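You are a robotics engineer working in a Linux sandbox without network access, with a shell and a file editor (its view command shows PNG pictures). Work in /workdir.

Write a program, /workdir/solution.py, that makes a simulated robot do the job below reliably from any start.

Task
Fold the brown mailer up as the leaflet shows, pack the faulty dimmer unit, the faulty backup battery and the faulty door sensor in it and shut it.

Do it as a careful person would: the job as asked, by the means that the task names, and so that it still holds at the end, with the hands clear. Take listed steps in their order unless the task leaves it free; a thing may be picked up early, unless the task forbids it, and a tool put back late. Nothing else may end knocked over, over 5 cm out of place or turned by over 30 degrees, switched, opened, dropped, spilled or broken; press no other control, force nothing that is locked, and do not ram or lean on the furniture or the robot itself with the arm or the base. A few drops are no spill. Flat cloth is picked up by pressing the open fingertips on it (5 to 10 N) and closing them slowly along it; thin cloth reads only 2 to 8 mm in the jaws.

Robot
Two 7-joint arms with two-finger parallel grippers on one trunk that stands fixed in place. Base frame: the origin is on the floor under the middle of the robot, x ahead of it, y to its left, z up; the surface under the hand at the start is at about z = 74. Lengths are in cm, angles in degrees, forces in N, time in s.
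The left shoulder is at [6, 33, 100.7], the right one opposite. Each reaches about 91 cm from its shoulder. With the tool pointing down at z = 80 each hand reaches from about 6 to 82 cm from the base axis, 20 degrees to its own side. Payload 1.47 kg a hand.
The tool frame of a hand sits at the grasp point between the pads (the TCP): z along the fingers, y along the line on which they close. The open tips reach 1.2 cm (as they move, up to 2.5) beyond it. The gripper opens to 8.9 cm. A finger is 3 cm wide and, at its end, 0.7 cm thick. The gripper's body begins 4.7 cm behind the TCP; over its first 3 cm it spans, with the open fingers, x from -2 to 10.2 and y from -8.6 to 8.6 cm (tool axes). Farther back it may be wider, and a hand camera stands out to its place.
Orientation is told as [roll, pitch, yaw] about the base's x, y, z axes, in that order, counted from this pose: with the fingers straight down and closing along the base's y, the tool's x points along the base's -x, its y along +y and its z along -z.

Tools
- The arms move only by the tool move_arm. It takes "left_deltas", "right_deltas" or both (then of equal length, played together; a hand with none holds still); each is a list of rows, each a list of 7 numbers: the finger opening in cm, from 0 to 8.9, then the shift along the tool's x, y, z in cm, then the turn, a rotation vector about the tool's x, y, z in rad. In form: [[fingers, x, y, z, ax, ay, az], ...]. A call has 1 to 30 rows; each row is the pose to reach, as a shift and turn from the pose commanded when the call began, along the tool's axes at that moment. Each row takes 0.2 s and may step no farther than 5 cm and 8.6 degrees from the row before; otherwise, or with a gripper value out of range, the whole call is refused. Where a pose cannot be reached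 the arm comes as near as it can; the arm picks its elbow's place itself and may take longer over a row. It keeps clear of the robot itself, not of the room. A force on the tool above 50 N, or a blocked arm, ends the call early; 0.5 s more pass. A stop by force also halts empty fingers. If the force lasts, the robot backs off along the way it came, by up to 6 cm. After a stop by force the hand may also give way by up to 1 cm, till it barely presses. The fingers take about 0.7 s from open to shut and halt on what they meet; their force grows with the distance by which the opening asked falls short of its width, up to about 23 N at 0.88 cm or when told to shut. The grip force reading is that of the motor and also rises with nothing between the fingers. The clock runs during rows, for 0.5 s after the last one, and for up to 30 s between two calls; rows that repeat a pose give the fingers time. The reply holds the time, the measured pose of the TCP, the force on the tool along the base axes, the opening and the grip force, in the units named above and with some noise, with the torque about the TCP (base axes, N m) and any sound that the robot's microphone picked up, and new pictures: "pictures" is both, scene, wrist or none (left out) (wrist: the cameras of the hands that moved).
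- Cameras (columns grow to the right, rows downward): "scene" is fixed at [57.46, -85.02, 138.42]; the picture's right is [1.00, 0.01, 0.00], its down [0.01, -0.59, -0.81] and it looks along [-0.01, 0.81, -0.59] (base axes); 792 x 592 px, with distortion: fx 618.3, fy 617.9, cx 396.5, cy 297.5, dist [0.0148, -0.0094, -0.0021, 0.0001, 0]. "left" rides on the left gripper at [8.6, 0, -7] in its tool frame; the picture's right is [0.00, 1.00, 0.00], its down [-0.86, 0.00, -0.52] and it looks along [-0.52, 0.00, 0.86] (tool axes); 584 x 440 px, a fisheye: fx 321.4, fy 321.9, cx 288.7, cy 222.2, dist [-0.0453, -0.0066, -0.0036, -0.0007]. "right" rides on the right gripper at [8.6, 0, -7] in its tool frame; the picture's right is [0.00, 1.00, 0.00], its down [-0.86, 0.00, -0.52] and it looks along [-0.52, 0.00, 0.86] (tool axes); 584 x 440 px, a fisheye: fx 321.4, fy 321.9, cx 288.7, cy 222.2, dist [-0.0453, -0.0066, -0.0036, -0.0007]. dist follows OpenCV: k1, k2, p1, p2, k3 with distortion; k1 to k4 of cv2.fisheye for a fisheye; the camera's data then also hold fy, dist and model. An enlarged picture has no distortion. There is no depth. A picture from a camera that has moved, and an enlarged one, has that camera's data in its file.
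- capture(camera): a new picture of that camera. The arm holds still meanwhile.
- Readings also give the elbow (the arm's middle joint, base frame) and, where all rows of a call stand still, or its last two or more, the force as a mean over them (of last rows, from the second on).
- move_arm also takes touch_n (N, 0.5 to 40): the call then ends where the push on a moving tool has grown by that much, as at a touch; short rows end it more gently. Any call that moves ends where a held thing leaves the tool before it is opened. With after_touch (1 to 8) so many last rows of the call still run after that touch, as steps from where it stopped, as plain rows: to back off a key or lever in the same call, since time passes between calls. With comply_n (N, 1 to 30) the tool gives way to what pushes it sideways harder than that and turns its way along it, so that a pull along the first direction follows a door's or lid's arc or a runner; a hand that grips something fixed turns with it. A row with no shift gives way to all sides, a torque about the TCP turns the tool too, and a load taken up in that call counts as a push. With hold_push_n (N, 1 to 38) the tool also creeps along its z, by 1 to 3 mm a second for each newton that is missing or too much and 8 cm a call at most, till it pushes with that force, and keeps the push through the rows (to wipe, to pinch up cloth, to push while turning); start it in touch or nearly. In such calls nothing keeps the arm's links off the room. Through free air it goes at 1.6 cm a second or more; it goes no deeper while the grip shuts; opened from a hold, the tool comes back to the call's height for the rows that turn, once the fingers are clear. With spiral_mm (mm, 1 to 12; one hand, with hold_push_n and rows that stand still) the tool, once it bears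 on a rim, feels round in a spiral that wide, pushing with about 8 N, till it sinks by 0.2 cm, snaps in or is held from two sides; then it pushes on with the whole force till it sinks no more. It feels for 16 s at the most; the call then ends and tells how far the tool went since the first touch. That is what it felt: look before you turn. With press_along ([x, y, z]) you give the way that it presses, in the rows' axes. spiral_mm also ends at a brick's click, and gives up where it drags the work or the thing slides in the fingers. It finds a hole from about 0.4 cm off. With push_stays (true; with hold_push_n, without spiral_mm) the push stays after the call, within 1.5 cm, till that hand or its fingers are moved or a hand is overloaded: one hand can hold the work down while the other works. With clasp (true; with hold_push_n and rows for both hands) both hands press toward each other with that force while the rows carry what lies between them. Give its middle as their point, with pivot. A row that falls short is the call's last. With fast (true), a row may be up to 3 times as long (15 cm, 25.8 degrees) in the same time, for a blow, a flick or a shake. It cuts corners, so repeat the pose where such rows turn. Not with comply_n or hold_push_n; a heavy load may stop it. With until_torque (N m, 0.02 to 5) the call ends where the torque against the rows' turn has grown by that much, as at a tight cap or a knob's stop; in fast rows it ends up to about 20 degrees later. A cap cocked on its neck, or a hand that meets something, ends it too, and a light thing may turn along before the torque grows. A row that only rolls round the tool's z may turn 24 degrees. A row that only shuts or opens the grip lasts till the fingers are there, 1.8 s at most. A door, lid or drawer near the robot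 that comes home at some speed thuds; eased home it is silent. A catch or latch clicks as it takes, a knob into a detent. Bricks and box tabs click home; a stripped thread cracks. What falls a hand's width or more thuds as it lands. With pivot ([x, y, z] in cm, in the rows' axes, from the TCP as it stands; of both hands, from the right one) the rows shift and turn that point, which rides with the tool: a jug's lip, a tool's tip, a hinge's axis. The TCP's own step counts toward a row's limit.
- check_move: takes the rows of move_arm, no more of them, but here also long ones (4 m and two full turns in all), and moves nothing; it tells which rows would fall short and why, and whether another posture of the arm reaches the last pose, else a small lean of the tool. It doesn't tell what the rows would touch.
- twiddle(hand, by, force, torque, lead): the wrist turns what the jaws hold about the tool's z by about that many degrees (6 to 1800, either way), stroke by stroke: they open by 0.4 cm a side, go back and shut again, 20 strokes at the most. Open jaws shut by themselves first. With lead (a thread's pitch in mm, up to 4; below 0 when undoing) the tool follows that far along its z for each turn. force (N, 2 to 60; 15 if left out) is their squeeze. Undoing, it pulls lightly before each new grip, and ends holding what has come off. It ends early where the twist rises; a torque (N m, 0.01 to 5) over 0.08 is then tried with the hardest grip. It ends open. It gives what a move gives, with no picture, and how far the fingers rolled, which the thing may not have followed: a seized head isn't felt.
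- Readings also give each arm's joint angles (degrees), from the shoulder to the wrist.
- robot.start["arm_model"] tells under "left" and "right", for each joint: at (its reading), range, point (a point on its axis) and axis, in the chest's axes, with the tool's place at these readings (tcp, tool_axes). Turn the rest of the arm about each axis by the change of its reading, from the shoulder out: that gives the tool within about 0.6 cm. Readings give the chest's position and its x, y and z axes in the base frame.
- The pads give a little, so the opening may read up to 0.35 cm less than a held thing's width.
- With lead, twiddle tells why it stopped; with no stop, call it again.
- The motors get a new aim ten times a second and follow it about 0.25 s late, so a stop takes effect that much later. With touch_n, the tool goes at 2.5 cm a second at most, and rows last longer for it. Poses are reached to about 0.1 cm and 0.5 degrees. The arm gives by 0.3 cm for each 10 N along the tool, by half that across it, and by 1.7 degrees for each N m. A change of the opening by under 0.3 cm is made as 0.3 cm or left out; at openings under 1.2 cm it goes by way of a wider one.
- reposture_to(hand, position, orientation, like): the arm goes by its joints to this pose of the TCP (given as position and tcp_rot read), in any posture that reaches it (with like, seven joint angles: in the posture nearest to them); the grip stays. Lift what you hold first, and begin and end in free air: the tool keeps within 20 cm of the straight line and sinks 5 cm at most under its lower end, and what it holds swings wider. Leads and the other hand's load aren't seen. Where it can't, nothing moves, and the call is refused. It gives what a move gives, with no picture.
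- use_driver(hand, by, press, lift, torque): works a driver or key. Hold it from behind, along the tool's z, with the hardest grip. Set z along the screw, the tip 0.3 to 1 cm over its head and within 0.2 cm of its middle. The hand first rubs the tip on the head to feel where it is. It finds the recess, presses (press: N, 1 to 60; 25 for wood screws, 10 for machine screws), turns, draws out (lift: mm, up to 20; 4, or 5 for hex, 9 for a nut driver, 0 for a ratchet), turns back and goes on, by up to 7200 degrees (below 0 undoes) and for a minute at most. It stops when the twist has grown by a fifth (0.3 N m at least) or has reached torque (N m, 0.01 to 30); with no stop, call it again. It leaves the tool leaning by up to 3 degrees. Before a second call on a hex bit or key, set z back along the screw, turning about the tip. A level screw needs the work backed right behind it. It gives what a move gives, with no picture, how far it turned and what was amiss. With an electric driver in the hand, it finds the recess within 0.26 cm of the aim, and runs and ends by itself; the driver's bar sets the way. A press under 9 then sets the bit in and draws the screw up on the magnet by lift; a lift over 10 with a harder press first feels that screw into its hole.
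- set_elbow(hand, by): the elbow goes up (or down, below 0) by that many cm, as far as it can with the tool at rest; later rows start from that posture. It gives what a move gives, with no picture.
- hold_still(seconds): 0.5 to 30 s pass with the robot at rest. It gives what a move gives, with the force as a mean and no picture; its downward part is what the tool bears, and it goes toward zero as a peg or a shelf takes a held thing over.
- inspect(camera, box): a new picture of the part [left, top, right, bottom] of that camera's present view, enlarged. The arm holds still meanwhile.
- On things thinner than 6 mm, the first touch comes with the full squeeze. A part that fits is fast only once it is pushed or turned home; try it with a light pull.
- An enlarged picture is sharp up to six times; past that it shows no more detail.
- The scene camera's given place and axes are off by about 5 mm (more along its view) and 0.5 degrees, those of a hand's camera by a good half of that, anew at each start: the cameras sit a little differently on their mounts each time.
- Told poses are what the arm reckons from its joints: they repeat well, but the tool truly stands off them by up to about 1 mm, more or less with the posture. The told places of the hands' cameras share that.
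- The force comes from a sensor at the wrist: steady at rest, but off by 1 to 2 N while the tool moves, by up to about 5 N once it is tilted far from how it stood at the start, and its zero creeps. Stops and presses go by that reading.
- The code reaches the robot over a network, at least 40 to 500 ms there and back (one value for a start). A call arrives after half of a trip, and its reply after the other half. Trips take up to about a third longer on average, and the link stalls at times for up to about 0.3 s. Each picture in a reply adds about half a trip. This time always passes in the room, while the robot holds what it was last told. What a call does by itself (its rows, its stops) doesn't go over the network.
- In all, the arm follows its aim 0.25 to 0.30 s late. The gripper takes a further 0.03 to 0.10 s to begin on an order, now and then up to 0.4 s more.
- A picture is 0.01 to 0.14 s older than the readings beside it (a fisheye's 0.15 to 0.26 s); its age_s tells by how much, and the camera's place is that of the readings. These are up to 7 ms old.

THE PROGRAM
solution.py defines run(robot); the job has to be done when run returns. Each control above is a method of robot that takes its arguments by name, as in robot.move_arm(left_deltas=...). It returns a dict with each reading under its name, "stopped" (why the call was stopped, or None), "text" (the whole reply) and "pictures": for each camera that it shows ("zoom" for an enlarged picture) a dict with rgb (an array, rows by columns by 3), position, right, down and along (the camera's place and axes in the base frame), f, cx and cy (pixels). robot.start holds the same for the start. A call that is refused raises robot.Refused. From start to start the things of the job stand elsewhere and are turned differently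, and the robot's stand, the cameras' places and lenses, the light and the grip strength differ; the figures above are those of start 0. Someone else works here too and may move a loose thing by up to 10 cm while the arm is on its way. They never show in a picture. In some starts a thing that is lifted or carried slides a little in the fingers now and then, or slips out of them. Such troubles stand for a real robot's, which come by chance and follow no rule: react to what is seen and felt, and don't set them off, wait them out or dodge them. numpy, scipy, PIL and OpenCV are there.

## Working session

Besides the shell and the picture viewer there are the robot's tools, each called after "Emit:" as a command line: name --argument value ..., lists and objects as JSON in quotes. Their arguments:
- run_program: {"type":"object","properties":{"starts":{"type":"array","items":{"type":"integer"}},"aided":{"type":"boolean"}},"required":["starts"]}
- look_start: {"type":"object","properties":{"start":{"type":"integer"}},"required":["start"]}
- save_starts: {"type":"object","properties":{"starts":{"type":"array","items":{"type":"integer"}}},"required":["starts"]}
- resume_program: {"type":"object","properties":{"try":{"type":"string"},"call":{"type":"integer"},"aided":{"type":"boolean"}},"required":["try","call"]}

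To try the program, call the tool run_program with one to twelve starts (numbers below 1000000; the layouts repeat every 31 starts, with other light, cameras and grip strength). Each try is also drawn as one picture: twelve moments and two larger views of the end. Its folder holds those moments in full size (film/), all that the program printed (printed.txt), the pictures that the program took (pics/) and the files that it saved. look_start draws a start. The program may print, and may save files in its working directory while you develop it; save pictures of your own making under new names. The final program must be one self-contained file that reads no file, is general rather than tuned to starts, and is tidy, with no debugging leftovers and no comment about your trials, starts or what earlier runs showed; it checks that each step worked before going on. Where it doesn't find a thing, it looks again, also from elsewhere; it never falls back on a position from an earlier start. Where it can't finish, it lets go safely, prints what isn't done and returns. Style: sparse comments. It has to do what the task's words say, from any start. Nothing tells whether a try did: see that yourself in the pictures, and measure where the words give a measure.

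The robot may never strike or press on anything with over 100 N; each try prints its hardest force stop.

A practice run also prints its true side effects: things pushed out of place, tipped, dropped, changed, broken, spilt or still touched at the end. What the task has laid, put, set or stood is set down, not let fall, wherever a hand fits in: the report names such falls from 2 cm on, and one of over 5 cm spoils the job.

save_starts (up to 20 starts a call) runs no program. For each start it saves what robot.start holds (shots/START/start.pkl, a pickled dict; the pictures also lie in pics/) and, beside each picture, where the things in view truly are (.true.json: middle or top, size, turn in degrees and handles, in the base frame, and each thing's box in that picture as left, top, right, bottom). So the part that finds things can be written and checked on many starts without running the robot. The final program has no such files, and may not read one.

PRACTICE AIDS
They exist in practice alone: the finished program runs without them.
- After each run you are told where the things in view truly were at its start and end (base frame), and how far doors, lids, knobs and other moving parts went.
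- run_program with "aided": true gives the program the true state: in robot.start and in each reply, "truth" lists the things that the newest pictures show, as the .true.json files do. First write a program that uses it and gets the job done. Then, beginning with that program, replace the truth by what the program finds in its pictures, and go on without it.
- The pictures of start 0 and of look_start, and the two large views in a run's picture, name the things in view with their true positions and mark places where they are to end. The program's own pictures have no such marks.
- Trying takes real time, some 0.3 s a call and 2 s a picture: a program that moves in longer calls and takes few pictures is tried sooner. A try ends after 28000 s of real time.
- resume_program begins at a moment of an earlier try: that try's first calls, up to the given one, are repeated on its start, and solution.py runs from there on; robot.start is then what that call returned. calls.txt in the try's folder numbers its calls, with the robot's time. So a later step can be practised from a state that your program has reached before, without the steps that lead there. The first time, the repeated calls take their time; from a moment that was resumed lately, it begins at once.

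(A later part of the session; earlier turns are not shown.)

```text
truly, at the start (base frame, cm): brown mailer middle [65.3, -5.0, 74.1], turned 71.0 degrees; faulty dimmer unit middle [55.4, 14.8, 74.9], turned -61.0 degrees; brown mailer inside top [64.9, -4.9, 74.3], turned 71.0 degrees; faulty backup battery middle [55.8, 34.1, 74.8], turned -20.0 degrees; faulty door sensor middle [52.9, -39.4, 74.8], turned -21.0 degrees; brown mailer left lid wing middle [45.0, -9.0, 74.1], turned to 0.0 degrees (shut 90.0, open 0.0); brown mailer left back ear middle [53.3, -12.4, 74.1], turned to 0.0 degrees (shut 90.0, open 0.0); brown mailer left wall top middle [59.9, -20.6, 74.1], turned to 0.0 degrees (shut 90.0, open 0.0); brown mailer left inner wall middle [58.6, -24.3, 74.1], turned to 0.0 degrees (shut 90.0, open 0.0); brown mailer lid middle [48.4, 0.9, 74.1], turned to -0.0 degrees (shut 90.0, open 0.0); brown mailer left outer wall middle [61.2, -16.8, 74.1], turned to -0.0 degrees (shut 90.0, open 0.0); brown mailer back wall middle [56.8, -2.0, 74.1], turned to -0.0 degrees (shut 90.0, open 0.0); brown mailer right lid wing middle [51.8, 10.7, 74.1], turned to 0.0 degrees (shut 90.0, open 0.0); brown mailer tuck flap middle [40.3, 3.7, 74.1], turned to -0.0 degrees (shut 90.0, open 0.0); brown mailer right back ear middle [60.5, 8.2, 74.1], turned to 0.0 degrees (shut 90.0, open 0.0); brown mailer left front ear middle [70.2, -18.2, 74.1], turned to -0.0 degrees (shut 90.0, open 0.0)
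truly, at the end (base frame, cm): brown mailer middle [56.4, -11.2, 74.2], turned -25.0 degrees; faulty dimmer unit middle [59.1, 43.0, 74.9], turned -90.0 degrees; brown mailer inside top [56.6, -10.8, 74.3], turned -25.0 degrees; faulty backup battery middle [49.2, 42.9, 74.8], turned -90.0 degrees; faulty door sensor middle [49.2, -43.2, 74.8], turned 90.0 degrees; brown mailer tuck flap middle [67.5, 12.8, 74.2], turned to 0.1 degrees (shut 90.0, open 0.0); brown mailer right lid wing middle [73.4, 0.6, 74.2], turned to -0.0 degrees (shut 90.0, open 0.0); brown mailer lid middle [64.0, 5.1, 74.2], turned to -0.0 degrees (shut 90.0, open 0.0); brown mailer right back ear middle [70.0, -7.7, 74.2], turned to 0.0 degrees (shut 90.0, open 0.0); brown mailer back wall middle [60.2, -3.0, 74.2], turned to 0.0 degrees (shut 90.0, open 0.0); brown mailer left lid wing middle [54.5, 9.4, 74.2], turned to 0.0 degrees (shut 90.0, open 0.0); brown mailer left back ear middle [50.3, 1.5, 74.2], turned to 0.0 degrees (shut 90.0, open 0.0); brown mailer right outer wall middle [67.7, -16.5, 74.2], turned to -0.0 degrees (shut 90.0, open 0.0); brown mailer right wall top middle [71.4, -18.1, 74.2], turned to 0.0 degrees (shut 90.0, open 0.0); brown mailer right inner wall middle [74.9, -19.8, 74.2], turned to 0.0 degrees (shut 90.0, open 0.0); brown mailer right front ear middle [62.5, -23.9, 74.2], turned to 0.0 degrees (shut 90.0, open 0.0)
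truly, parts that move: brown mailer left lid wing turns from 90 (shut) to 0 (open) degrees: 0 at the start, 0 to 0 on the way, 0 at the end; brown mailer left back ear turns from 90 (shut) to 0 (open) degrees: 0 at the start, 0 to 0 on the way, 0 at the end; brown mailer left wall top turns from 90 (shut) to 0 (open) degrees: 0 at the start, 0 to 0.2 on the way, 0.2 at the end; brown mailer left inner wall turns from 90 (shut) to 0 (open) degrees: 0 at the start, 0 to 0 on the way, 0 at the end; brown mailer lid turns from 90 (shut) to 0 (open) degrees: -0 at the start, -0 to -0 on the way, -0 at the end; brown mailer left outer wall turns from 90 (shut) to 0 (open) degrees: -0 at the start, -0 to -0 on the way, 0 at the end; brown mailer back wall turns from 90 (shut) to 0 (open) degrees: -0 at the start, -0 to -0 on the way, 0 at the end; brown mailer right lid wing turns from 90 (shut) to 0 (open) degrees: 0 at the start, 0 to 0.1 on the way, -0 at the end
The left hand could not be taken clear: the left hand cannot reach its place
Stopped: the left hand cannot reach its place. Not done: raise back, overfold back, raise front, ears right, ears left, nudge back left, side wall left, side wall right, pack battery, pack sensor, pack dimmer, tuck right, wing right, wing left, shut right

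start 17: the program ran to its end; ended at 385 s after 241 calls; force stops 0; side effects: none; picture: runs/051_start17/film.png
truly, at the start (base frame, cm): brown mailer middle [62.3, 2.6, 74.1], turned 83.0 degrees; faulty dimmer unit middle [58.4, 48.6, 74.9], turned -16.0 degrees; brown mailer inside top [61.9, 2.6, 74.3], turned 83.0 degrees; faulty backup battery middle [52.5, 30.9, 74.8], turned 93.0 degrees; faulty door sensor middle [48.8, -18.0, 74.8], turned -108.0 degrees; brown mailer left back ear middle [52.1, -7.1, 74.1], turned to 0.0 degrees (shut 90.0, open 0.0); brown mailer left lid wing middle [43.2, -5.5, 74.1], turned to 0.0 degrees (shut 90.0, open 0.0); brown mailer left outer wall middle [60.7, -9.8, 74.1], turned to -0.0 degrees (shut 90.0, open 0.0); brown mailer left wall top middle [60.2, -13.8, 74.1], turned to 0.0 degrees (shut 90.0, open 0.0); brown mailer back wall middle [53.3, 3.7, 74.1], turned to -0.0 degrees (shut 90.0, open 0.0); brown mailer left inner wall middle [59.7, -17.7, 74.1], turned to 0.0 degrees (shut 90.0, open 0.0); brown mailer lid middle [44.5, 4.9, 74.1], turned to -0.0 degrees (shut 90.0, open 0.0); brown mailer tuck flap middle [36.1, 5.9, 74.1], turned to -0.0 degrees (shut 90.0, open 0.0); brown mailer left front ear middle [69.7, -9.4, 74.1], turned to -0.0 degrees (shut 90.0, open 0.0); brown mailer right back ear middle [54.9, 14.5, 74.1], turned to 0.0 degrees (shut 90.0, open 0.0); brown mailer front wall middle [71.2, 1.4, 74.1], turned to 0.0 degrees (shut 90.0, open 0.0)
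truly, at the end (base frame, cm): brown mailer middle [49.3, -2.1, 74.2], turned -88.0 degrees; faulty dimmer unit middle [58.4, 48.6, 74.9], turned -16.0 degrees; brown mailer inside top [49.7, -2.1, 74.3], turned -88.0 degrees; faulty backup battery middle [55.7, 43.0, 74.8], turned 91.0 degrees; faulty door sensor middle [49.1, -43.0, 74.8], turned -90.0 degrees; brown mailer right inner wall middle [50.2, -22.5, 74.2], turned to 0.0 degrees (shut 90.0, open 0.0); brown mailer right wall top middle [50.0, -18.6, 74.2], turned to 0.1 degrees (shut 90.0, open 0.0); brown mailer left inner wall middle [48.5, 18.2, 74.2], turned to 0.0 degrees (shut 90.0, open 0.0); brown mailer right outer wall middle [49.8, -14.6, 74.2], turned to -0.0 degrees (shut 90.0, open 0.0); brown mailer left wall top middle [48.6, 14.3, 74.2], turned to 0.0 degrees (shut 90.0, open 0.0); brown mailer right back ear middle [58.7, -12.6, 74.2], turned to 0.0 degrees (shut 90.0, open 0.0); brown mailer right front ear middle [40.9, -13.4, 74.2], turned to 0.0 degrees (shut 90.0, open 0.0); brown mailer left outer wall middle [48.8, 10.3, 74.2], turned to -0.0 degrees (shut 90.0, open 0.0); brown mailer left back ear middle [57.8, 9.1, 74.2], turned to 0.0 degrees (shut 90.0, open 0.0); brown mailer right lid wing middle [67.6, -11.8, 74.2], turned to 0.0 degrees (shut 90.0, open 0.0); brown mailer left front ear middle [40.0, 8.4, 74.2], turned to 0.3 degrees (shut 90.0, open 0.0)
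truly, parts that move: brown mailer left back ear turns from 90 (shut) to 0 (open) degrees: 0 at the start, 0 to 0 on the way, 0 at the end; brown mailer left lid wing turns from 90 (shut) to 0 (open) degrees: 0 at the start, 0 to 0 on the way, 0 at the end; brown mailer left outer wall turns from 90 (shut) to 0 (open) degrees: -0 at the start, -0 to -0 on the way, -0 at the end; brown mailer left wall top turns from 90 (shut) to 0 (open) degrees: 0 at the start, 0 to 0.1 on the way, 0 at the end; brown mailer back wall turns from 90 (shut) to 0 (open) degrees: -0 at the start, -0 to -0 on the way, 0 at the end; brown mailer left inner wall turns from 90 (shut) to 0 (open) degrees: 0 at the start, 0 to 0 on the way, 0 at the end; brown mailer lid turns from 90 (shut) to 0 (open) degrees: -0 at the start, -0 to -0 on the way, 0 at the end; brown mailer tuck flap turns from 90 (shut) to 0 (open) degrees: -0 at the start, -0 to -0 on the way, -0 at the end
Stopped: the dimmer could not be gripped. Not done: raise back, overfold back, raise front, ears right, ears left, nudge back left, side wall left, side wall right, pack battery, pack sensor, pack dimmer, tuck right, wing right, wing left, shut right

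start 18: the program ran to its end; ended at 904 s after 466 calls; force stops 0; side effects: none; picture: runs/051_start18/film.png
truly, at the start (base frame, cm): brown mailer middle [59.4, -4.6, 74.1], turned -141.0 degrees; faulty dimmer unit middle [59.6, 34.0, 74.9], turned -149.0 degrees; brown mailer inside top [59.7, -4.9, 74.3], turned -141.0 degrees; faulty backup battery middle [61.8, 22.2, 74.8], turned 78.0 degrees; faulty door sensor middle [53.8, -32.6, 74.8], turned -61.0 degrees; brown mailer right inner wall middle [43.5, -17.3, 74.1], turned to 0.0 degrees (shut 90.0, open 0.0); brown mailer right wall top middle [46.5, -14.8, 74.1], turned to 0.0 degrees (shut 90.0, open 0.0); brown mailer right outer wall middle [49.7, -12.3, 74.1], turned to -0.0 degrees (shut 90.0, open 0.0); brown mailer right back ear middle [56.5, -18.3, 74.1], turned to 0.0 degrees (shut 90.0, open 0.0); brown mailer right front ear middle [45.4, -4.4, 74.1], turned to -0.0 degrees (shut 90.0, open 0.0); brown mailer right lid wing middle [62.4, -25.0, 74.1], turned to 0.0 degrees (shut 90.0, open 0.0); brown mailer back wall middle [65.1, -11.6, 74.1], turned to -0.0 degrees (shut 90.0, open 0.0); brown mailer front wall middle [53.8, 2.5, 74.1], turned to 0.0 degrees (shut 90.0, open 0.0); brown mailer lid middle [70.6, -18.6, 74.1], turned to -0.0 degrees (shut 90.0, open 0.0); brown mailer left front ear middle [62.4, 9.2, 74.1], turned to -0.0 degrees (shut 90.0, open 0.0); brown mailer left back ear middle [73.5, -4.7, 74.1], turned to 0.0 degrees (shut 90.0, open 0.0)
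truly, at the end (base frame, cm): brown mailer right wall top middle [54.9, -22.6, 81.5], turned to 82.0 degrees (shut 90.0, open 0.0); brown mailer left wall top middle [54.8, -5.5, 81.5], turned to 82.0 degrees (shut 90.0, open 0.0); brown mailer right outer wall middle [54.9, -22.9, 77.8], turned to 89.7 degrees (shut 90.0, open 0.0); brown mailer left outer wall middle [54.8, -5.2, 77.8], turned to 89.7 degrees (shut 90.0, open 0.0); brown mailer right inner wall middle [54.9, -22.2, 78.0], turned to 97.4 degrees (shut 90.0, open 0.0); brown mailer left inner wall middle [54.8, -5.9, 78.0], turned to 97.4 degrees (shut 90.0, open 0.0); brown mailer lid middle [54.9, -14.1, 81.2], turned to 91.5 degrees (shut 90.0, open 0.0); brown mailer front wall middle [49.4, -14.1, 77.8], turned to 89.3 degrees (shut 90.0, open 0.0)
truly, parts that move: brown mailer right inner wall turns from 90 (shut) to 0 (open) degrees: 0 at the start, 0 to 103 on the way, 97.4 at the end; brown mailer right wall top turns from 90 (shut) to 0 (open) degrees: 0 at the start, 0 to 98.2 on the way, 82 at the end; brown mailer right outer wall turns from 90 (shut) to 0 (open) degrees: -0 at the start, -0.3 to 90.3 on the way, 89.7 at the end; brown mailer right back ear turns from 90 (shut) to 0 (open) degrees: 0 at the start, -75.6 to 154.6 on the way, 89.5 at the end; brown mailer right front ear turns from 90 (shut) to 0 (open) degrees: -0 at the start, -0 to 159.6 on the way, 89.5 at the end; brown mailer right lid wing turns from 90 (shut) to 0 (open) degrees: 0 at the start, 0 to 161.7 on the way, 91.6 at the end; brown mailer back wall turns from 90 (shut) to 0 (open) degrees: -0 at the start, -1 to 161.7 on the way, 91 at the end; brown mailer front wall turns from 90 (shut) to 0 (open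) degrees: 0 at the start, -3.7 to 89.9 on the way, 89.3 at the end

start 19: the program ran to its end; ended at 1002 s after 494 calls; force stops 0; side effects: none; picture: runs/051_start19/film.png
truly, at the start (base frame, cm): brown mailer middle [57.4, 0.0, 74.1], turned 61.0 degrees; faulty dimmer unit middle [73.6, 26.4, 74.9], turned -15.0 degrees; brown mailer inside top [57.0, 0.2, 74.3], turned 61.0 degrees; faulty backup battery middle [64.8, 37.1, 74.8], turned 75.0 degrees; faulty door sensor middle [63.7, -39.0, 74.8], turned 84.0 degrees; brown mailer left wall top middle [49.4, -14.4, 74.1], turned to 0.0 degrees (shut 90.0, open 0.0); brown mailer left inner wall middle [47.5, -17.9, 74.1], turned to 0.0 degrees (shut 90.0, open 0.0); brown mailer left outer wall middle [51.3, -11.0, 74.1], turned to -0.0 degrees (shut 90.0, open 0.0); brown mailer left back ear middle [44.3, -5.2, 74.1], turned to 0.0 degrees (shut 90.0, open 0.0); brown mailer left lid wing middle [36.7, -0.5, 74.1], turned to 0.0 degrees (shut 90.0, open 0.0); brown mailer left front ear middle [59.9, -13.9, 74.1], turned to -0.0 degrees (shut 90.0, open 0.0); brown mailer right lid wing middle [46.8, 17.7, 74.1], turned to 0.0 degrees (shut 90.0, open 0.0); brown mailer tuck flap middle [34.2, 12.8, 74.1], turned to -0.0 degrees (shut 90.0, open 0.0); brown mailer back wall middle [49.4, 4.4, 74.1], turned to -0.0 degrees (shut 90.0, open 0.0); brown mailer lid middle [41.7, 8.7, 74.1], turned to -0.0 degrees (shut 90.0, open 0.0); brown mailer right back ear middle [54.9, 13.8, 74.1], turned to -0.0 degrees (shut 90.0, open 0.0)
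truly, at the end (base frame, cm): brown mailer middle [52.9, -14.0, 74.1], turned -90.0 degrees; brown mailer right wall top middle [52.8, -22.5, 81.5], turned to 82.1 degrees (shut 90.0, open 0.0); brown mailer left wall top middle [52.9, -5.5, 81.5], turned to 82.0 degrees (shut 90.0, open 0.0); brown mailer right outer wall middle [52.8, -22.9, 77.8], turned to 89.7 degrees (shut 90.0, open 0.0); brown mailer left outer wall middle [52.9, -5.2, 77.8], turned to 89.7 degrees (shut 90.0, open 0.0); brown mailer right inner wall middle [52.8, -22.2, 78.0], turned to 97.3 degrees (shut 90.0, open 0.0); brown mailer left inner wall middle [52.9, -5.9, 78.0], turned to 97.3 degrees (shut 90.0, open 0.0); brown mailer right lid wing middle [53.1, -21.5, 78.5], turned to 94.3 degrees (shut 90.0, open 0.0); brown mailer lid middle [52.9, -14.0, 81.2], turned to 91.5 degrees (shut 90.0, open 0.0); brown mailer front wall middle [47.4, -14.0, 77.8], turned to 89.3 degrees (shut 90.0, open 0.0); brown mailer tuck flap middle [47.7, -14.0, 77.7], turned to 88.2 degrees (shut 90.0, open 0.0); brown mailer back wall middle [58.2, -14.0, 77.8], turned to 91.0 degrees (shut 90.0, open 0.0)
truly, parts that move: brown mailer left wall top turns from 90 (shut) to 0 (open) degrees: 0 at the start, -1 to 98.3 on the way, 82 at the end; brown mailer left inner wall turns from 90 (shut) to 0 (open) degrees: 0 at the start, 0 to 109.6 on the way, 97.3 at the end; brown mailer left outer wall turns from 90 (shut) to 0 (open) degrees: -0 at the start, -0.3 to 90.3 on the way, 89.7 at the end; brown mailer left back ear turns from 90 (shut) to 0 (open) degrees: 0 at the start, -74.9 to 152.3 on the way, 89.5 at the end; brown mailer left lid wing turns from 90 (shut) to 0 (open) degrees: 0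 at the start, 0 to 161.6 on the way, 94.3 at the end; brown mailer left front ear turns from 90 (shut) to 0 (open) degrees: -0 at the start, -0 to 158.6 on the way, 89.5 at the end; brown mailer right lid wing turns from 90 (shut) to 0 (open) degrees: 0 at the start, 0 to 162.4 on the way, 94.3 at the end; brown mailer tuck flap turns from 90 (shut) to 0 (open) degrees: -0 at the start, -0.4 to 123.1 on the way, 88.2 at the end

start 21: the program ran to its end; ended at 829 s after 473 calls; force stops 0; side effects: none; picture: runs/051_start21/film.png
truly, at the start (base frame, cm): brown mailer middle [68.6, -2.9, 74.1], turned 64.0 degrees; faulty dimmer unit middle [66.3, 20.1, 74.9], turned -74.0 degrees; brown mailer inside top [68.3, -2.8, 74.3], turned 64.0 degrees; faulty backup battery middle [56.0, 23.2, 74.8], turned -73.0 degrees; faulty door sensor middle [55.6, -34.8, 74.8], turned -118.0 degrees; brown mailer left lid wing middle [48.0, -4.4, 74.1], turned to 0.0 degrees (shut 90.0, open 0.0); brown mailer left back ear middle [55.8, -8.8, 74.1], turned to 0.0 degrees (shut 90.0, open 0.0); brown mailer tuck flap middle [44.9, 8.8, 74.1], turned to -0.0 degrees (shut 90.0, open 0.0); brown mailer left inner wall middle [59.6, -21.2, 74.1], turned to 0.0 degrees (shut 90.0, open 0.0); brown mailer right lid wing middle [57.2, 14.3, 74.1], turned to 0.0 degrees (shut 90.0, open 0.0); brown mailer left wall top middle [61.3, -17.7, 74.1], turned to 0.0 degrees (shut 90.0, open 0.0); brown mailer lid middle [52.5, 5.0, 74.1], turned to -0.0 degrees (shut 90.0, open 0.0); brown mailer left outer wall middle [63.1, -14.1, 74.1], turned to -0.0 degrees (shut 90.0, open 0.0); brown mailer back wall middle [60.5, 1.1, 74.1], turned to -0.0 degrees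 (shut 90.0, open 0.0); brown mailer right back ear middle [65.4, 10.8, 74.1], turned to 0.0 degrees (shut 90.0, open 0.0); brown mailer left front ear middle [71.8, -16.6, 74.1], turned to -0.0 degrees (shut 90.0, open 0.0)
truly, at the end (base frame, cm): brown mailer middle [53.0, -13.9, 74.1], turned -90.0 degrees; brown mailer left wall top middle [53.1, -5.4, 81.5], turned to 81.3 degrees (shut 90.0, open 0.0); brown mailer right wall top middle [53.0, -22.5, 81.5], turned to 81.2 degrees (shut 90.0, open 0.0); brown mailer left outer wall middle [53.1, -5.1, 77.8], turned to 89.7 degrees (shut 90.0, open 0.0); brown mailer right outer wall middle [53.0, -22.8, 77.8], turned to 89.7 degrees (shut 90.0, open 0.0); brown mailer right front ear middle [49.9, -22.4, 77.7], turned to 89.5 degrees (shut 90.0, open 0.0); brown mailer left inner wall middle [53.1, -5.8, 78.0], turned to 98.1 degrees (shut 90.0, open 0.0); brown mailer right inner wall middle [53.0, -22.1, 78.0], turned to 98.2 degrees (shut 90.0, open 0.0); brown mailer right lid wing middle [53.2, -21.5, 78.5], turned to 93.4 degrees (shut 90.0, open 0.0); brown mailer lid middle [53.1, -13.9, 81.2], turned to 91.5 degrees (shut 90.0, open 0.0); brown mailer front wall middle [47.6, -13.9, 77.8], turned to 89.3 degrees (shut 90.0, open 0.0); brown mailer tuck flap middle [47.9, -13.9, 77.7], turned to 88.2 degrees (shut 90.0, open 0.0); brown mailer back wall middle [58.4, -14.0, 77.8], turned to 91.0 degrees (shut 90.0, open 0.0)
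truly, parts that move: brown mailer left lid wing turns from 90 (shut) to 0 (open) degrees: 0 at the start, 0 to 161 on the way, 93.4 at the end; brown mailer left back ear turns from 90 (shut) to 0 (open) degrees: 0 at the start, -76 to 150.4 on the way, 89.5 at the end; brown mailer tuck flap turns from 90 (shut) to 0 (open) degrees: -0 at the start, -0.4 to 120.4 on the way, 88.2 at the end; brown mailer left inner wall turns from 90 (shut) to 0 (open) degrees: 0 at the start, 0 to 109.2 on the way, 98.1 at the end; brown mailer right lid wing turns from 90 (shut) to 0 (open) degrees: 0 at the start, 0 to 161.4 on the way, 93.4 at the end; brown mailer left wall top turns from 90 (shut) to 0 (open) degrees: 0 at the start, -1 to 98.2 on the way, 81.3 at the end; brown mailer lid turns from 90 (shut) to 0 (open) degrees: -0 at the start, -0.4 to 91.5 on the way, 91.5 at the end; brown mailer left outer wall turns from 90 (shut) to 0 (open) degrees: -0 at the start, -0.2 to 90.3 on the way, 89.7 at the end

start 5: the program ran to its end; ended at 896 s after 489 calls; force stops 1, the hardest at 50 N; side effects: none; picture: runs/051_start5/film.png
truly, at the start (base frame, cm): brown mailer middle [54.5, -3.1, 74.1], turned -106.0 degrees; faulty dimmer unit middle [71.5, 16.6, 74.9], turned 134.0 degrees; brown mailer inside top [54.9, -3.2, 74.3], turned -106.0 degrees; faulty backup battery middle [72.3, 28.1, 74.8], turned -56.0 degrees; faulty door sensor middle [59.6, -34.6, 74.8], turned -165.0 degrees; brown mailer right front ear middle [42.9, -11.2, 74.1], turned to -0.0 degrees (shut 90.0, open 0.0); brown mailer right wall top middle [49.9, -19.0, 74.1], turned to 0.0 degrees (shut 90.0, open 0.0); brown mailer right outer wall middle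 [51.0, -15.2, 74.1], turned to -0.0 degrees (shut 90.0, open 0.0); brown mailer right inner wall middle [48.9, -22.8, 74.1], turned to 0.0 degrees (shut 90.0, open 0.0); brown mailer front wall middle [45.8, -0.7, 74.1], turned to -0.0 degrees (shut 90.0, open 0.0); brown mailer left front ear middle [48.9, 9.8, 74.1], turned to -0.0 degrees (shut 90.0, open 0.0); brown mailer right back ear middle [60.0, -16.1, 74.1], turned to 0.0 degrees (shut 90.0, open 0.0); brown mailer left wall top middle [59.0, 12.7, 74.1], turned to 0.0 degrees (shut 90.0, open 0.0); brown mailer left inner wall middle [60.1, 16.5, 74.1], turned to 0.0 degrees (shut 90.0, open 0.0); brown mailer left outer wall middle [57.9, 8.9, 74.1], turned to -0.0 degrees (shut 90.0, open 0.0); brown mailer back wall middle [63.2, -5.6, 74.1], turned to -0.0 degrees (shut 90.0, open 0.0)
truly, at the end (base frame, cm): brown mailer middle [53.0, -14.0, 74.1], turned -90.0 degrees; brown mailer left wall top middle [53.0, -5.5, 81.5], turned to 82.3 degrees (shut 90.0, open 0.0); brown mailer right wall top middle [53.0, -22.5, 81.5], turned to 82.0 degrees (shut 90.0, open 0.0); brown mailer left outer wall middle [53.0, -5.2, 77.8], turned to 89.7 degrees (shut 90.0, open 0.0); brown mailer right outer wall middle [53.0, -22.9, 77.8], turned to 89.7 degrees (shut 90.0, open 0.0); brown mailer left inner wall middle [53.0, -5.9, 77.9], turned to 97.1 degrees (shut 90.0, open 0.0); brown mailer right inner wall middle [53.0, -22.1, 78.0], turned to 97.4 degrees (shut 90.0, open 0.0); brown mailer lid middle [53.0, -14.0, 81.2], turned to 91.5 degrees (shut 90.0, open 0.0); brown mailer front wall middle [47.6, -14.0, 77.8], turned to 89.3 degrees (shut 90.0, open 0.0)
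truly, parts that move: brown mailer right front ear turns from 90 (shut) to 0 (open) degrees: -0 at the start, -0 to 161.3 on the way, 89.5 at the end; brown mailer right wall top turns from 90 (shut) to 0 (open) degrees: 0 at the start, -0.1 to 98.2 on the way, 82 at the end; brown mailer right outer wall turns from 90 (shut) to 0 (open) degrees: -0 at the start, -0.3 to 90.3 on the way, 89.7 at the end; brown mailer right inner wall turns from 90 (shut) to 0 (open) degrees: 0 at the start, -0.2 to 103 on the way, 97.4 at the end; brown mailer front wall turns from 90 (shut) to 0 (open) degrees: -0 at the start, -3.6 to 89.8 on the way, 89.3 at the end; brown mailer left front ear turns from 90 (shut) to 0 (open) degrees: -0 at the start, -0 to 160.2 on the way, 89.5 at the end; brown mailer right back ear turns from 90 (shut) to 0 (open) degrees: 0 at the start, -75.5 to 151.4 on the way, 89.5 at the end; brown mailer left wall top turns from 90 (shut) to 0 (open) degrees: 0 at the start, -1.1 to 98.3 on the way, 82.3 at the end

start 9: the program ran to its end; ended at 889 s after 541 calls; force stops 0; side effects: none; picture: runs/051_start9/film.png
truly, at the start (base frame, cm): brown mailer middle [51.0, -12.2, 74.1], turned -104.0 degrees; faulty dimmer unit middle [55.8, 25.2, 74.9], turned 119.0 degrees; brown mailer inside top [51.4, -12.3, 74.3], turned -104.0 degrees; faulty backup battery middle [74.4, 11.0, 74.8], turned 122.0 degrees; faulty door sensor middle [77.6, -36.1, 74.8], turned 148.0 degrees; brown mailer right back ear middle [57.1, -24.9, 74.1], turned to 0.0 degrees (shut 90.0, open 0.0); brown mailer right outer wall middle [48.0, -24.3, 74.1], turned to -0.0 degrees (shut 90.0, open 0.0); brown mailer right wall top middle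 [47.1, -28.2, 74.1], turned to 0.0 degrees (shut 90.0, open 0.0); brown mailer right inner wall middle [46.1, -32.0, 74.1], turned to 0.0 degrees (shut 90.0, open 0.0); brown mailer back wall middle [59.8, -14.3, 74.1], turned to -0.0 degrees (shut 90.0, open 0.0); brown mailer right lid wing middle [65.9, -26.6, 74.1], turned to 0.0 degrees (shut 90.0, open 0.0); brown mailer right front ear middle [39.8, -20.6, 74.1], turned to -0.0 degrees (shut 90.0, open 0.0); brown mailer lid middle [68.5, -16.5, 74.1], turned to -0.0 degrees (shut 90.0, open 0.0); brown mailer front wall middle [42.3, -10.0, 74.1], turned to -0.0 degrees (shut 90.0, open 0.0); brown mailer left back ear middle [62.3, -3.7, 74.1], turned to 0.0 degrees (shut 90.0, open 0.0); brown mailer left inner wall middle [55.9, 7.6, 74.1], turned to 0.0 degrees (shut 90.0, open 0.0)
truly, at the end (base frame, cm): brown mailer right wall top middle [52.8, -22.6, 81.5], turned to 81.2 degrees (shut 90.0, open 0.0); brown mailer left wall top middle [53.0, -5.5, 81.5], turned to 81.7 degrees (shut 90.0, open 0.0); brown mailer right outer wall middle [52.8, -22.9, 77.8], turned to 89.7 degrees (shut 90.0, open 0.0); brown mailer left outer wall middle [53.0, -5.2, 77.8], turned to 89.7 degrees (shut 90.0, open 0.0); brown mailer right inner wall middle [52.8, -22.2, 78.0], turned to 98.1 degrees (shut 90.0, open 0.0); brown mailer left inner wall middle [53.0, -5.9, 78.0], turned to 97.7 degrees (shut 90.0, open 0.0); brown mailer lid middle [52.9, -14.1, 81.2], turned to 91.5 degrees (shut 90.0, open 0.0); brown mailer front wall middle [47.5, -14.0, 77.8], turned to 89.3 degrees (shut 90.0, open 0.0)
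truly, parts that move: brown mailer right back ear turns from 90 (shut) to 0 (open) degrees: 0 at the start, -76.1 to 153.9 on the way, 89.5 at the end; brown mailer right outer wall turns from 90 (shut) to 0 (open) degrees: -0 at the start, -0.3 to 90.3 on the way, 89.7 at the end; brown mailer right wall top turns from 90 (shut) to 0 (open) degrees: 0 at the start, 0 to 98.1 on the way, 81.2 at the end; brown mailer right inner wall turns from 90 (shut) to 0 (open) degrees: 0 at the start, 0 to 109.2 on the way, 98.1 at the end; brown mailer back wall turns from 90 (shut) to 0 (open) degrees: -0 at the start, -1 to 161.9 on the way, 90.2 at the end; brown mailer right lid wing turns from 90 (shut) to 0 (open) degrees: 0 at the start, 0 to 161.3 on the way, 93.6 at the end; brown mailer right front ear turns from 90 (shut) to 0 (open) degrees: -0 at the start, -0 to 161.4 on the way, 89.5 at the end; brown mailer lid turns from 90 (shut) to 0 (open) degrees: -0 at the start, -0.7 to 91.5 on the way, 91.5 at the end

start 15: the program ran to its end; ended at 795 s after 463 calls; force stops 0; side effects: none; picture: runs/051_start15/film.png
truly, at the start (base frame, cm): brown mailer middle [57.9, -3.9, 74.1], turned -164.0 degrees; faulty dimmer unit middle [67.5, 26.5, 74.9], turned -167.0 degrees; brown mailer inside top [58.0, -4.3, 74.3], turned -164.0 degrees; faulty backup battery middle [49.5, 23.2, 74.8], turned -178.0 degrees; faulty door sensor middle [52.8, -39.6, 74.8], turned -103.0 degrees; brown mailer right lid wing middle [52.9, -24.0, 74.1], turned to 0.0 degrees (shut 90.0, open 0.0); brown mailer lid middle [62.9, -21.2, 74.1], turned to -0.0 degrees (shut 90.0, open 0.0); brown mailer tuck flap middle [65.3, -29.3, 74.1], turned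 to -0.0 degrees (shut 90.0, open 0.0); brown mailer right back ear middle [49.9, -15.5, 74.1], turned to 0.0 degrees (shut 90.0, open 0.0); brown mailer back wall middle [60.4, -12.6, 74.1], turned to -0.0 degrees (shut 90.0, open 0.0); brown mailer left lid wing middle [72.9, -18.2, 74.1], turned to 0.0 degrees (shut 90.0, open 0.0); brown mailer left back ear middle [70.9, -9.4, 74.1], turned to 0.0 degrees (shut 90.0, open 0.0); brown mailer right outer wall middle [45.9, -7.4, 74.1], turned to -0.0 degrees (shut 90.0, open 0.0); brown mailer right wall top middle [42.1, -8.6, 74.1], turned to -0.0 degrees (shut 90.0, open 0.0); brown mailer right inner wall middle [38.3, -9.7, 74.1], turned to -0.0 degrees (shut 90.0, open 0.0); brown mailer right front ear middle [45.0, 1.6, 74.1], turned to -0.0 degrees (shut 90.0, open 0.0)
truly, at the end (base frame, cm): brown mailer right wall top middle [53.0, -22.5, 81.5], turned to 81.5 degrees (shut 90.0, open 0.0); brown mailer left wall top middle [52.9, -5.5, 81.5], turned to 81.4 degrees (shut 90.0, open 0.0); brown mailer right outer wall middle [53.0, -22.9, 77.8], turned to 89.7 degrees (shut 90.0, open 0.0); brown mailer left outer wall middle [52.9, -5.2, 77.8], turned to 89.7 degrees (shut 90.0, open 0.0); brown mailer right inner wall middle [53.0, -22.1, 78.0], turned to 97.8 degrees (shut 90.0, open 0.0); brown mailer left inner wall middle [52.9, -5.9, 78.0], turned to 97.9 degrees (shut 90.0, open 0.0); brown mailer lid middle [53.0, -14.0, 81.2], turned to 91.5 degrees (shut 90.0, open 0.0); brown mailer front wall middle [47.5, -14.0, 77.8], turned to 89.3 degrees (shut 90.0, open 0.0)
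truly, parts that move: brown mailer right lid wing turns from 90 (shut) to 0 (open) degrees: 0 at the start, 0 to 162.3 on the way, 93.7 at the end; brown mailer lid turns from 90 (shut) to 0 (open) degrees: -0 at the start, -0.5 to 91.5 on the way, 91.5 at the end; brown mailer tuck flap turns from 90 (shut) to 0 (open) degrees: -0 at the start, -0.7 to 119 on the way, 88.2 at the end; brown mailer right back ear turns from 90 (shut) to 0 (open) degrees: 0 at the start, -76.5 to 152.3 on the way, 89.5 at the end; brown mailer back wall turns from 90 (shut) to 0 (open) degrees: -0 at the start, -1 to 162 on the way, 89.8 at the end; brown mailer left lid wing turns from 90 (shut) to 0 (open) degrees: 0 at the start, 0 to 161.3 on the way, 94.1 at the end; brown mailer left back ear turns from 90 (shut) to 0 (open) degrees: 0 at the start, -76.5 to 152.8 on the way, 89.5 at the end; brown mailer right outer wall turns from 90 (shut) to 0 (open) degrees: -0 at the start, -0.2 to 90.3 on the way, 89.7 at the end

start 25: the program ran to its end; ended at 990 s after 487 calls; force stops 1, the hardest at 50 N; side effects: none; picture: runs/051_start25/film.png
truly, at the start (base frame, cm): brown mailer middle [60.7, -2.7, 74.1], turned 178.0 degrees; faulty dimmer unit middle [77.3, 25.6, 74.9], turned 177.0 degrees; brown mailer inside top [60.6, -3.1, 74.3], turned 178.0 degrees; faulty backup battery middle [65.3, 29.2, 74.8], turned 91.0 degrees; faulty door sensor middle [46.9, -32.2, 74.8], turned -46.0 degrees; brown mailer right lid wing middle [49.8, -20.3, 74.1], turned to 0.0 degrees (shut 90.0, open 0.0); brown mailer lid middle [60.2, -20.7, 74.1], turned to -0.0 degrees (shut 90.0, open 0.0); brown mailer tuck flap middle [59.9, -29.2, 74.1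], turned to -0.0 degrees (shut 90.0, open 0.0); brown mailer right back ear middle [49.5, -11.3, 74.1], turned to 0.0 degrees (shut 90.0, open 0.0); brown mailer back wall middle [60.4, -11.8, 74.1], turned to -0.0 degrees (shut 90.0, open 0.0); brown mailer left lid wing middle [70.6, -20.9, 74.1], turned to 0.0 degrees (shut 90.0, open 0.0); brown mailer right outer wall middle [48.2, -2.4, 74.1], turned to -0.0 degrees (shut 90.0, open 0.0); brown mailer right wall top middle [44.2, -2.3, 74.1], turned to 0.0 degrees (shut 90.0, open 0.0); brown mailer left back ear middle [71.3, -11.9, 74.1], turned to 0.0 degrees (shut 90.0, open 0.0); brown mailer right inner wall middle [40.3, -2.2, 74.1], turned to 0.0 degrees (shut 90.0, open 0.0); brown mailer right front ear middle [50.0, 6.5, 74.1], turned to -0.0 degrees (shut 90.0, open 0.0)
truly, at the end (base frame, cm): brown mailer left wall top middle [53.0, -5.3, 81.5], turned to 82.0 degrees (shut 90.0, open 0.0); brown mailer right wall top middle [53.0, -22.3, 81.5], turned to 81.4 degrees (shut 90.0, open 0.0); brown mailer left outer wall middle [53.0, -5.0, 77.8], turned to 89.7 degrees (shut 90.0, open 0.0); brown mailer right outer wall middle [53.0, -22.7, 77.8], turned to 89.7 degrees (shut 90.0, open 0.0); brown mailer left inner wall middle [53.0, -5.7, 78.0], turned to 97.4 degrees (shut 90.0, open 0.0); brown mailer right inner wall middle [53.0, -21.9, 78.0], turned to 97.9 degrees (shut 90.0, open 0.0); brown mailer lid middle [53.0, -13.8, 81.2], turned to 91.5 degrees (shut 90.0, open 0.0); brown mailer front wall middle [47.5, -13.8, 77.8], turned to 89.3 degrees (shut 90.0, open 0.0)
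truly, parts that move: brown mailer right lid wing turns from 90 (shut) to 0 (open) degrees: 0 at the start, -1.1 to 160.2 on the way, 93 at the end; brown mailer lid turns from 90 (shut) to 0 (open) degrees: -0 at the start, -0.3 to 91.5 on the way, 91.5 at the end; brown mailer tuck flap turns from 90 (shut) to 0 (open) degrees: -0 at the start, -0 to 123.1 on the way, 88.2 at the end; brown mailer right back ear turns from 90 (shut) to 0 (open) degrees: 0 at the start, -77.2 to 151.8 on the way, 89.5 at the end; brown mailer back wall turns from 90 (shut) to 0 (open) degrees: -0 at the start, -1 to 162.2 on the way, 90.2 at the end; brown mailer left lid wing turns from 90 (shut) to 0 (open) degrees: 0 at the start, 0 to 162.1 on the way, 93.2 at the end; brown mailer right outer wall turns from 90 (shut) to 0 (open) degrees: -0 at the start, -0.3 to 90.3 on the way, 89.7 at the end; brown mailer right wall top turns from 90 (shut) to 0 (open) degrees: 0 at the start, 0 to 98.3 on the way, 81.4 at the end
```

```bash
cd /workdir; mkdir -p dev/v051; cp dev/{lib,see,dbg,cell,s0,f1,f2,main}.py dev/v051/; for s in 38 4; do echo == $s; tail -16 runs/051_start$s/log.txt | sed -E 's/array\(//g' | cut -c1-220; tail -14 runs/051_start$s/full.txt | cut -c1-200; done
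```

```text
== 38
[73] put t=119 | L w4.61
   battery[77] 69.1,42.9,-90 err -0.1,0.0,-0.0 1.00 1
   look[83] 69.8,0.1,62 err 0.0,0.0,0.5 0.86
   battery[83] 69.2,43.0,-90 err 0.0,0.1,-0.4 0.82 1
   sensor[83] 59.1,-43.1,89 err 0.0,-0.2,-1.4 0.80 2
   dimmer[83] 59.1,42.8,-90 err 0.0,-0.1,-0.3 1.00 1
slide {'left': (7.95, 24.3), 'right': (-13.7, -7.35)} [([69.3, -7.5]), 62), ([ 65.9, -13.4]), -8)]
   look[90] 69.8,0.1,62 err -0.0,-0.0,0.5 0.89
[93] caged t=145 | L F-1,2,3 w8.87 | R e0.3 0d F0,-1,3 w8.87
[95] slid t=154 | L w8.87 | R F-0,-2,3 w8.93
     # 97 move_arm left hand out of reach, approached as far as the arm can: row 1 (row 1: the arm is stretched; short by 0.8 cm and 0.0 degrees)
RETRY raise_back the left hand cannot reach its place
     # 98 move_arm left hand out of reach, approached as far as the arm can: row 4 (row 4: the arm is stretched; short by 0.9 cm and 0.0 degrees)
FAILED the left hand cannot reach its place
   T failed 65.3,-12.8,-4 
     # 100 move_arm left hand out of reach, approached as far as the arm can: row 5 (row 5: the arm is stretched; short by 2.7 cm and 0.0 degrees)
86 138s move lr | 50.1,14.8,87.5 r5,0,152 F0,0,0 w8.87 q-2,9,23,123,2,49,-8 | 69.3,-12.6,87.5 r-4,-0,151 F0,-0,1 w8.87 q13,42,6,73,-1,62,46
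87 139s hold  | 50.2,14.8,87.5 r5,0,152 F-0,0,0 w8.87 q-2,9,23,123,2,49,-8 | 69.3,-12.6,87.3 r-4,-0,151 F0,0,-0 w8.87 q13,42,6,74,-1,62,46
91 142s move lr | 50.0,15.3,77.7 r5,0,152 F-0,-0,0 w8.87 q-0,20,20,127,-4,34,-6 | 72.0,-12.3,77.7 r-4,-0,151 F0,0,-0 w8.87 q13,55,5,66,-1,56,45
92 144s move lr | 50.0,15.3,75.9 r5,0,152 F-0,0,0 w8.87 q1,23,20,127,-5,32,-5 | 72.0,-12.3,75.9 r-4,-0,152 F-0,0,0 w8.87 q14,57,5,66,-1,54,45
93 145s move lr | 50.2,14.8,75.6 r4,0,152 F-1,2,3 w8.87 q2,24,19,126,-6,32,-4 | 71.9,-11.8,75.7 r-4,0,152 F0,-1,3 w8.87 q14,57,5,66,-1,54,46
94 151s move lr | 62.6,11.3,75.6 r4,0,108 F-1,2,2 w8.93 q2,47,23,88,-17,52,-42 | 59.6,-22.9,75.6 r-4,0,107 F0,-1,2 w8.93 q17,30,-6,115,7,31,78
95 154s move lr | 72.8,10.1,75.6 r4,0,82 F-0,1,2 w8.87 q13,79,24,26,-22,81,-74 | 55.6,-19.5,75.6 r-4,-0,83 F-0,-2,3 w8.93 q29,27,-13,122,9,28,107
96 156s move lr | 73.1,10.4,75.6 r4,0,82 F-1,-1,3 w8.93 q14,81,21,22,-20,82,-76 | 55.3,-19.6,75.7 r-4,-0,82 F0,2,3 w8.93 q29,26,-13,123,9,28,107
97 157s move lr | 73.0,10.6,76.1 r4,0,82 F-1,0,-0 w8.87 q14,80,21,22,-20,83,-76 | 55.2,-19.9,77.0 r-4,-0,82 F-0,0,0 w8.87 q29,24,-14,124,8,29,108
98 158s move l | 73.1,10.6,78.1 r4,0,82 F0,-0,0 w8.87 q14,76,15,27,-14,82,-76 | 55.2,-19.8,77.0 r-4,-0,82 F-0,0,0 w8.87 q29,24,-14,124,8,29,108
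100 160s move l | 73.1,10.7,80.7 r4,0,82 F-0,0,0 w8.87 q15,76,13,23,-12,86,-77 | 55.2,-19.8,77.0 r-4,-0,82 F0,0,-0 w8.87 q29,24,-14,124,8,29,108
101 163s move r | 73.1,10.7,80.7 r4,0,82 F-0,0,1 w8.87 q15,76,13,23,-12,86,-77 | 54.6,-19.7,84.9 r-4,-0,82 F-0,0,0 w8.87 q32,13,-16,123,3,40,111
102 165s move r | 73.1,10.6,80.7 r4,0,82 F-0,0,0 w8.87 q15,75,14,24,-12,85,-77 | 52.0,-33.8,99.0 r-5,-0,82 F-0,0,-0 w8.87 q21,-6,-21,121,-3,61,100
103 167s repo r | 73.1,10.6,80.7 r4,0,82 F-0,-0,0 w8.87 q15,75,14,24,-12,85,-77 | 52.0,-34.0,99.1 r-0,-15,90 F0,0,-0 w8.87 q19,-2,-27,115,15,69,76
== 4
[82] taken t=118 | L w4.00
[84] put t=120 | L w4.00 STOP  row 3 (le
   dimmer[88] 59.1,43.0,-90 err -0.0,-0.0,0.1 1.00 1
   look[94] 65.2,-5.1,71 err 0.0,-0.1,0.4 0.89
   sensor[94] 49.3,-43.3,90 err 0.1,-0.1,0.3 1.00 3
   dimmer[94] 59.1,43.0,-90 err 0.0,0.0,-0.4 1.00 1
slide {'left': (7.95, 24.3), 'right': (-13.7, -7.35)} [([61.8, -5.7]), 71), ([ 56.8, -12.1]), -29)]
   look[101] 65.2,-5.1,71 err 0.0,-0.1,0.4 0.89
[104] caged t=145 | L F-2,1,3 w8.88 | R w8.88
[106] slid t=157 | L F0,1,3 w8.92 | R F-2,-3,3 w8.88
     # 108 move_arm left hand out of reach, approached as far as the arm can: row 1 (row 1: the arm is stretched; short by 1.5 cm and 0.0 degrees)
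RETRY raise_back the left hand cannot reach its place
     # 109 move_arm left hand out of reach, approached as far as the arm can: row 5 (row 5: the arm is stretched; short by 2.7 cm and 0.0 degrees)
FAILED the left hand cannot reach its place
   T failed 56.4,-11.2,-25 
     # 111 move_arm left hand out of reach, approached as far as the arm can: row 4 (row 4: the arm is stretched; short by 0.9 cm and 0.0 degrees)
97 139s move lr | 43.4,6.0,87.4 r4,0,162 F0,-0,0 w8.88 q2,5,32,128,2,46,14 | 69.2,-16.4,87.4 r-4,0,161 F-0,-0,-0 w8.88 q10,39,6,77,0,61,32
98 140s hold  | 43.4,6.1,87.4 r4,0,162 F0,-0,0 w8.88 q2,5,32,128,2,46,14 | 69.2,-16.4,87.5 r-4,0,161 F-0,0,0 w8.88 q10,39,6,77,0,61,32
102 142s move lr | 43.0,6.6,77.6 r4,0,162 F0,-0,0 w8.88 q6,18,28,133,-8,30,20 | 69.4,-16.9,77.6 r-4,-0,161 F-1,0,-0 w8.88 q10,47,5,81,0,50,32
103 144s move lr | 43.1,6.6,75.8 r4,0,162 F0,-0,1 w8.88 q7,21,26,133,-10,28,22 | 69.5,-16.9,75.9 r-4,0,161 F-0,0,-0 w8.88 q10,49,5,81,0,48,31
104 145s move lr | 43.3,6.2,75.6 r4,0,162 F-2,1,3 w8.88 q8,22,25,132,-11,28,23 | 69.3,-16.4,75.6 r-4,0,161 F0,-1,2 w8.88 q10,49,5,81,-0,48,32
105 152s move lr | 51.7,11.4,75.5 r4,-0,110 F-1,1,3 w8.92 q-7,33,32,116,-22,40,-32 | 50.1,-22.9,75.5 r-4,0,109 F0,-2,3 w8.92 q21,18,-8,136,7,22,78
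106 157s move lr | 71.7,7.6,75.5 r4,-0,62 F0,1,3 w8.92 q13,77,30,31,-30,80,-90 | 45.1,-14.1,75.6 r-4,0,62 F-2,-3,3 w8.88 q46,17,-18,138,4,23,143
107 159s move lr | 72.0,7.7,75.4 r4,0,61 F-1,-1,3 w8.92 q20,80,5,23,-5,81,-97 | 44.6,-14.2,75.6 r-4,-0,62 F0,1,2 w8.88 q46,16,-18,140,4,23,144
108 160s move lr | 72.0,7.8,75.4 r4,0,61 F-1,-1,2 w8.92 q20,80,5,23,-5,81,-97 | 44.5,-14.2,77.1 r-4,-0,62 F-0,-0,-0 w8.88 q47,13,-20,140,2,25,145
109 161s move l | 72.0,7.8,78.0 r4,0,61 F-0,-0,0 w8.88 q20,77,3,24,-4,83,-97 | 44.5,-14.2,77.0 r-4,0,62 F-0,0,-0 w8.88 q47,13,-20,140,2,25,145
111 164s move l | 71.8,7.9,79.8 r4,0,61 F0,-0,1 w8.88 q21,79,3,18,-3,87,-97 | 44.5,-14.2,77.0 r-4,0,62 F-0,0,-0 w8.88 q47,13,-20,140,2,25,145
112 165s move r | 71.8,7.9,79.7 r4,0,61 F0,-0,0 w8.88 q21,80,3,16,-3,88,-97 | 44.0,-14.0,85.0 r-4,-0,62 F-0,-0,-0 w8.88 q49,0,-21,138,-5,39,150
113 168s move r | 71.8,7.9,79.7 r4,0,61 F-0,-0,0 w8.88 q21,80,3,16,-3,88,-97 | 51.9,-34.0,99.0 r-4,0,61 F0,-1,-0 w8.88 q36,-7,-35,120,-7,62,123
114 169s repo r | 71.8,7.9,79.7 r4,0,61 F-0,-0,0 w8.88 q21,79,3,17,-3,88,-97 | 52.0,-33.9,99.0 r-0,-15,90 F-0,0,0 w8.88 q14,-1,-22,115,16,69,76
```

```bash
cd /workdir; sed -E 's/array\(//g' runs/051_start17/log.txt | cut -c1-170 | grep -v "sensor\[" | head -90
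```

```text
survey 0.84 scene:0.12,0.45,-0.46,0.20,0.01,0.17 left:0.17,-0.00,0.55,-0.08,0.21,0.03 right:-0.05,0.17,0.20,-0.50,-0.11,-0.25
edge [4.00193350e+01 1.03741572e-03]
   survey[16] 62.2,2.6,83 err -0.1,-0.0,-0.4 0.84
   battery[16] 52.5,31.0,93 err -0.0,0.1,0.0 1.00 8
   dimmer[16] 58.4,48.7,-16 err 0.0,0.1,-0.5 1.00 4
   battery[23] 52.5,31.0,93 err -0.0,0.1,0.4 1.00 1
[26] taken t=43 | L w4.60
     # 27 move_arm stopped in row 6 (left hand): the held thing left the tool; the commanded pose is now the measured one
[27] put t=45 | L w0.00 STOP stopped in row 6 (left hand): the held thing left the tool; the commanded pose is now the measured one
   battery[31] 51.3,36.4,89 err -0.1,-0.0,-0.2 1.00 2
   battery[36] 51.3,36.5,89 err -0.1,0.1,-0.2 1.00 1
[39] taken t=61 | L w4.60
[41] put t=64 | L w4.60 STOP  row 3 (le
   battery[45] 49.1,43.0,90 err -0.0,0.1,-0.3 1.00 2
[55] taken t=89 | R w4.20
     # 56 move_arm stopped in row 9 (right hand): the held thing left the tool; the commanded pose is now the measured one
[56] put t=92 | R w0.00 STOP stopped in row 9 (right hand): the held thing left the tool; the commanded pose is now the measured one
   look[66] 62.2,2.5,83 err -0.1,-0.1,-0.5 0.93
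   battery[66] 49.1,43.1,89 err 0.0,0.2,-0.6 0.91 1
   dimmer[66] 58.4,48.7,-17 err 0.0,0.1,-0.6 0.88 1
slide {'left': (13.7, 7.35), 'right': (-13.7, -7.35)} [([59.7, -3.5]), 83), ([ 54.9, -13.5]), 2)]
   look[73] 62.2,2.5,83 err -0.1,-0.1,-0.5 0.71
[76] caged t=121 | L w8.88 | R w8.88
[78] slid t=133 | L w8.92 | R w8.92
   look[88] 55.0,-13.6,3 err -0.1,-0.1,-0.1 0.86
   battery[88] 49.1,43.1,89 err 0.0,0.2,-0.6 0.89 1
   dimmer[88] 58.4,48.7,-17 err 0.0,0.1,-0.6 0.88 1
slide {'left': (-13.7, 7.35), 'right': (13.7, -7.35)} [([ 55.3, -13.5]), 3), ([49.7, -2. ]), -90)]
   look[95] 55.0,-13.5,3 err -0.1,-0.0,-0.0 0.68
[98] caged t=164 | L F-1,1,3 w8.88 | R e0.3 1d w8.88
[100] slid t=175 | L w8.88 | R e0.4 1d F3,-4,8 w8.92
   look[110] 49.2,-2.1,-88 err -0.1,-0.0,0.3 0.91
   battery[110] 49.1,43.1,89 err 0.0,0.2,-0.7 0.91 1
   dimmer[110] 58.4,48.7,-17 err 0.0,0.1,-0.6 0.88 1
   battery[115] 49.0,43.0,90 err -0.1,0.1,-0.1 1.00 1
[118] taken t=206 | L w4.60
[120] put t=209 | L w4.60
   battery[124] 55.0,43.1,90 err -0.1,0.2,-0.1 1.00 2
[146] taken t=244 | R w0.00
[156] taken t=259 | R w4.20
[158] put t=263 | R w4.20 STOP  row 3 (ri
   dimmer[169] 58.4,48.6,-16 err -0.0,0.0,-0.3 1.00 1
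   dimmer[174] 58.4,48.6,-16 err 0.0,0.0,-0.3 1.00 1
   dimmer[178] 58.4,48.7,-16 err -0.0,0.1,-0.3 1.00 1
   dimmer[183] 58.4,48.6,-16 err -0.0,0.0,-0.4 1.00 1
   dimmer[187] 58.4,48.6,-16 err -0.0,0.0,-0.3 1.00 1
   dimmer[192] 58.4,48.6,-16 err 0.0,0.0,-0.3 1.00 1
   dimmer[196] 58.4,48.6,-16 err -0.0,0.0,-0.3 1.00 1
   dimmer[201] 58.4,48.7,-16 err -0.0,0.1,-0.3 1.00 1
   dimmer[205] 58.4,48.6,-16 err 0.0,0.0,-0.3 1.00 1
   dimmer[210] 58.4,48.6,-16 err -0.0,0.0,-0.3 1.00 1
   dimmer[214] 58.4,48.6,-16 err -0.0,0.0,-0.4 1.00 1
   dimmer[219] 58.4,48.7,-16 err -0.0,0.1,-0.4 1.00 1
   dimmer[223] 58.4,48.7,-16 err -0.0,0.1,-0.3 1.00 1
   dimmer[228] 58.4,48.6,-16 err -0.0,0.0,-0.3 1.00 1
   dimmer[232] 58.4,48.6,-16 err 0.0,0.0,-0.3 1.00 1
   dimmer[237] 58.4,48.6,-16 err -0.0,0.0,-0.3 1.00 1
FAILED the dimmer could not be gripped
   T failed 49.3,-2.1,-88 
```

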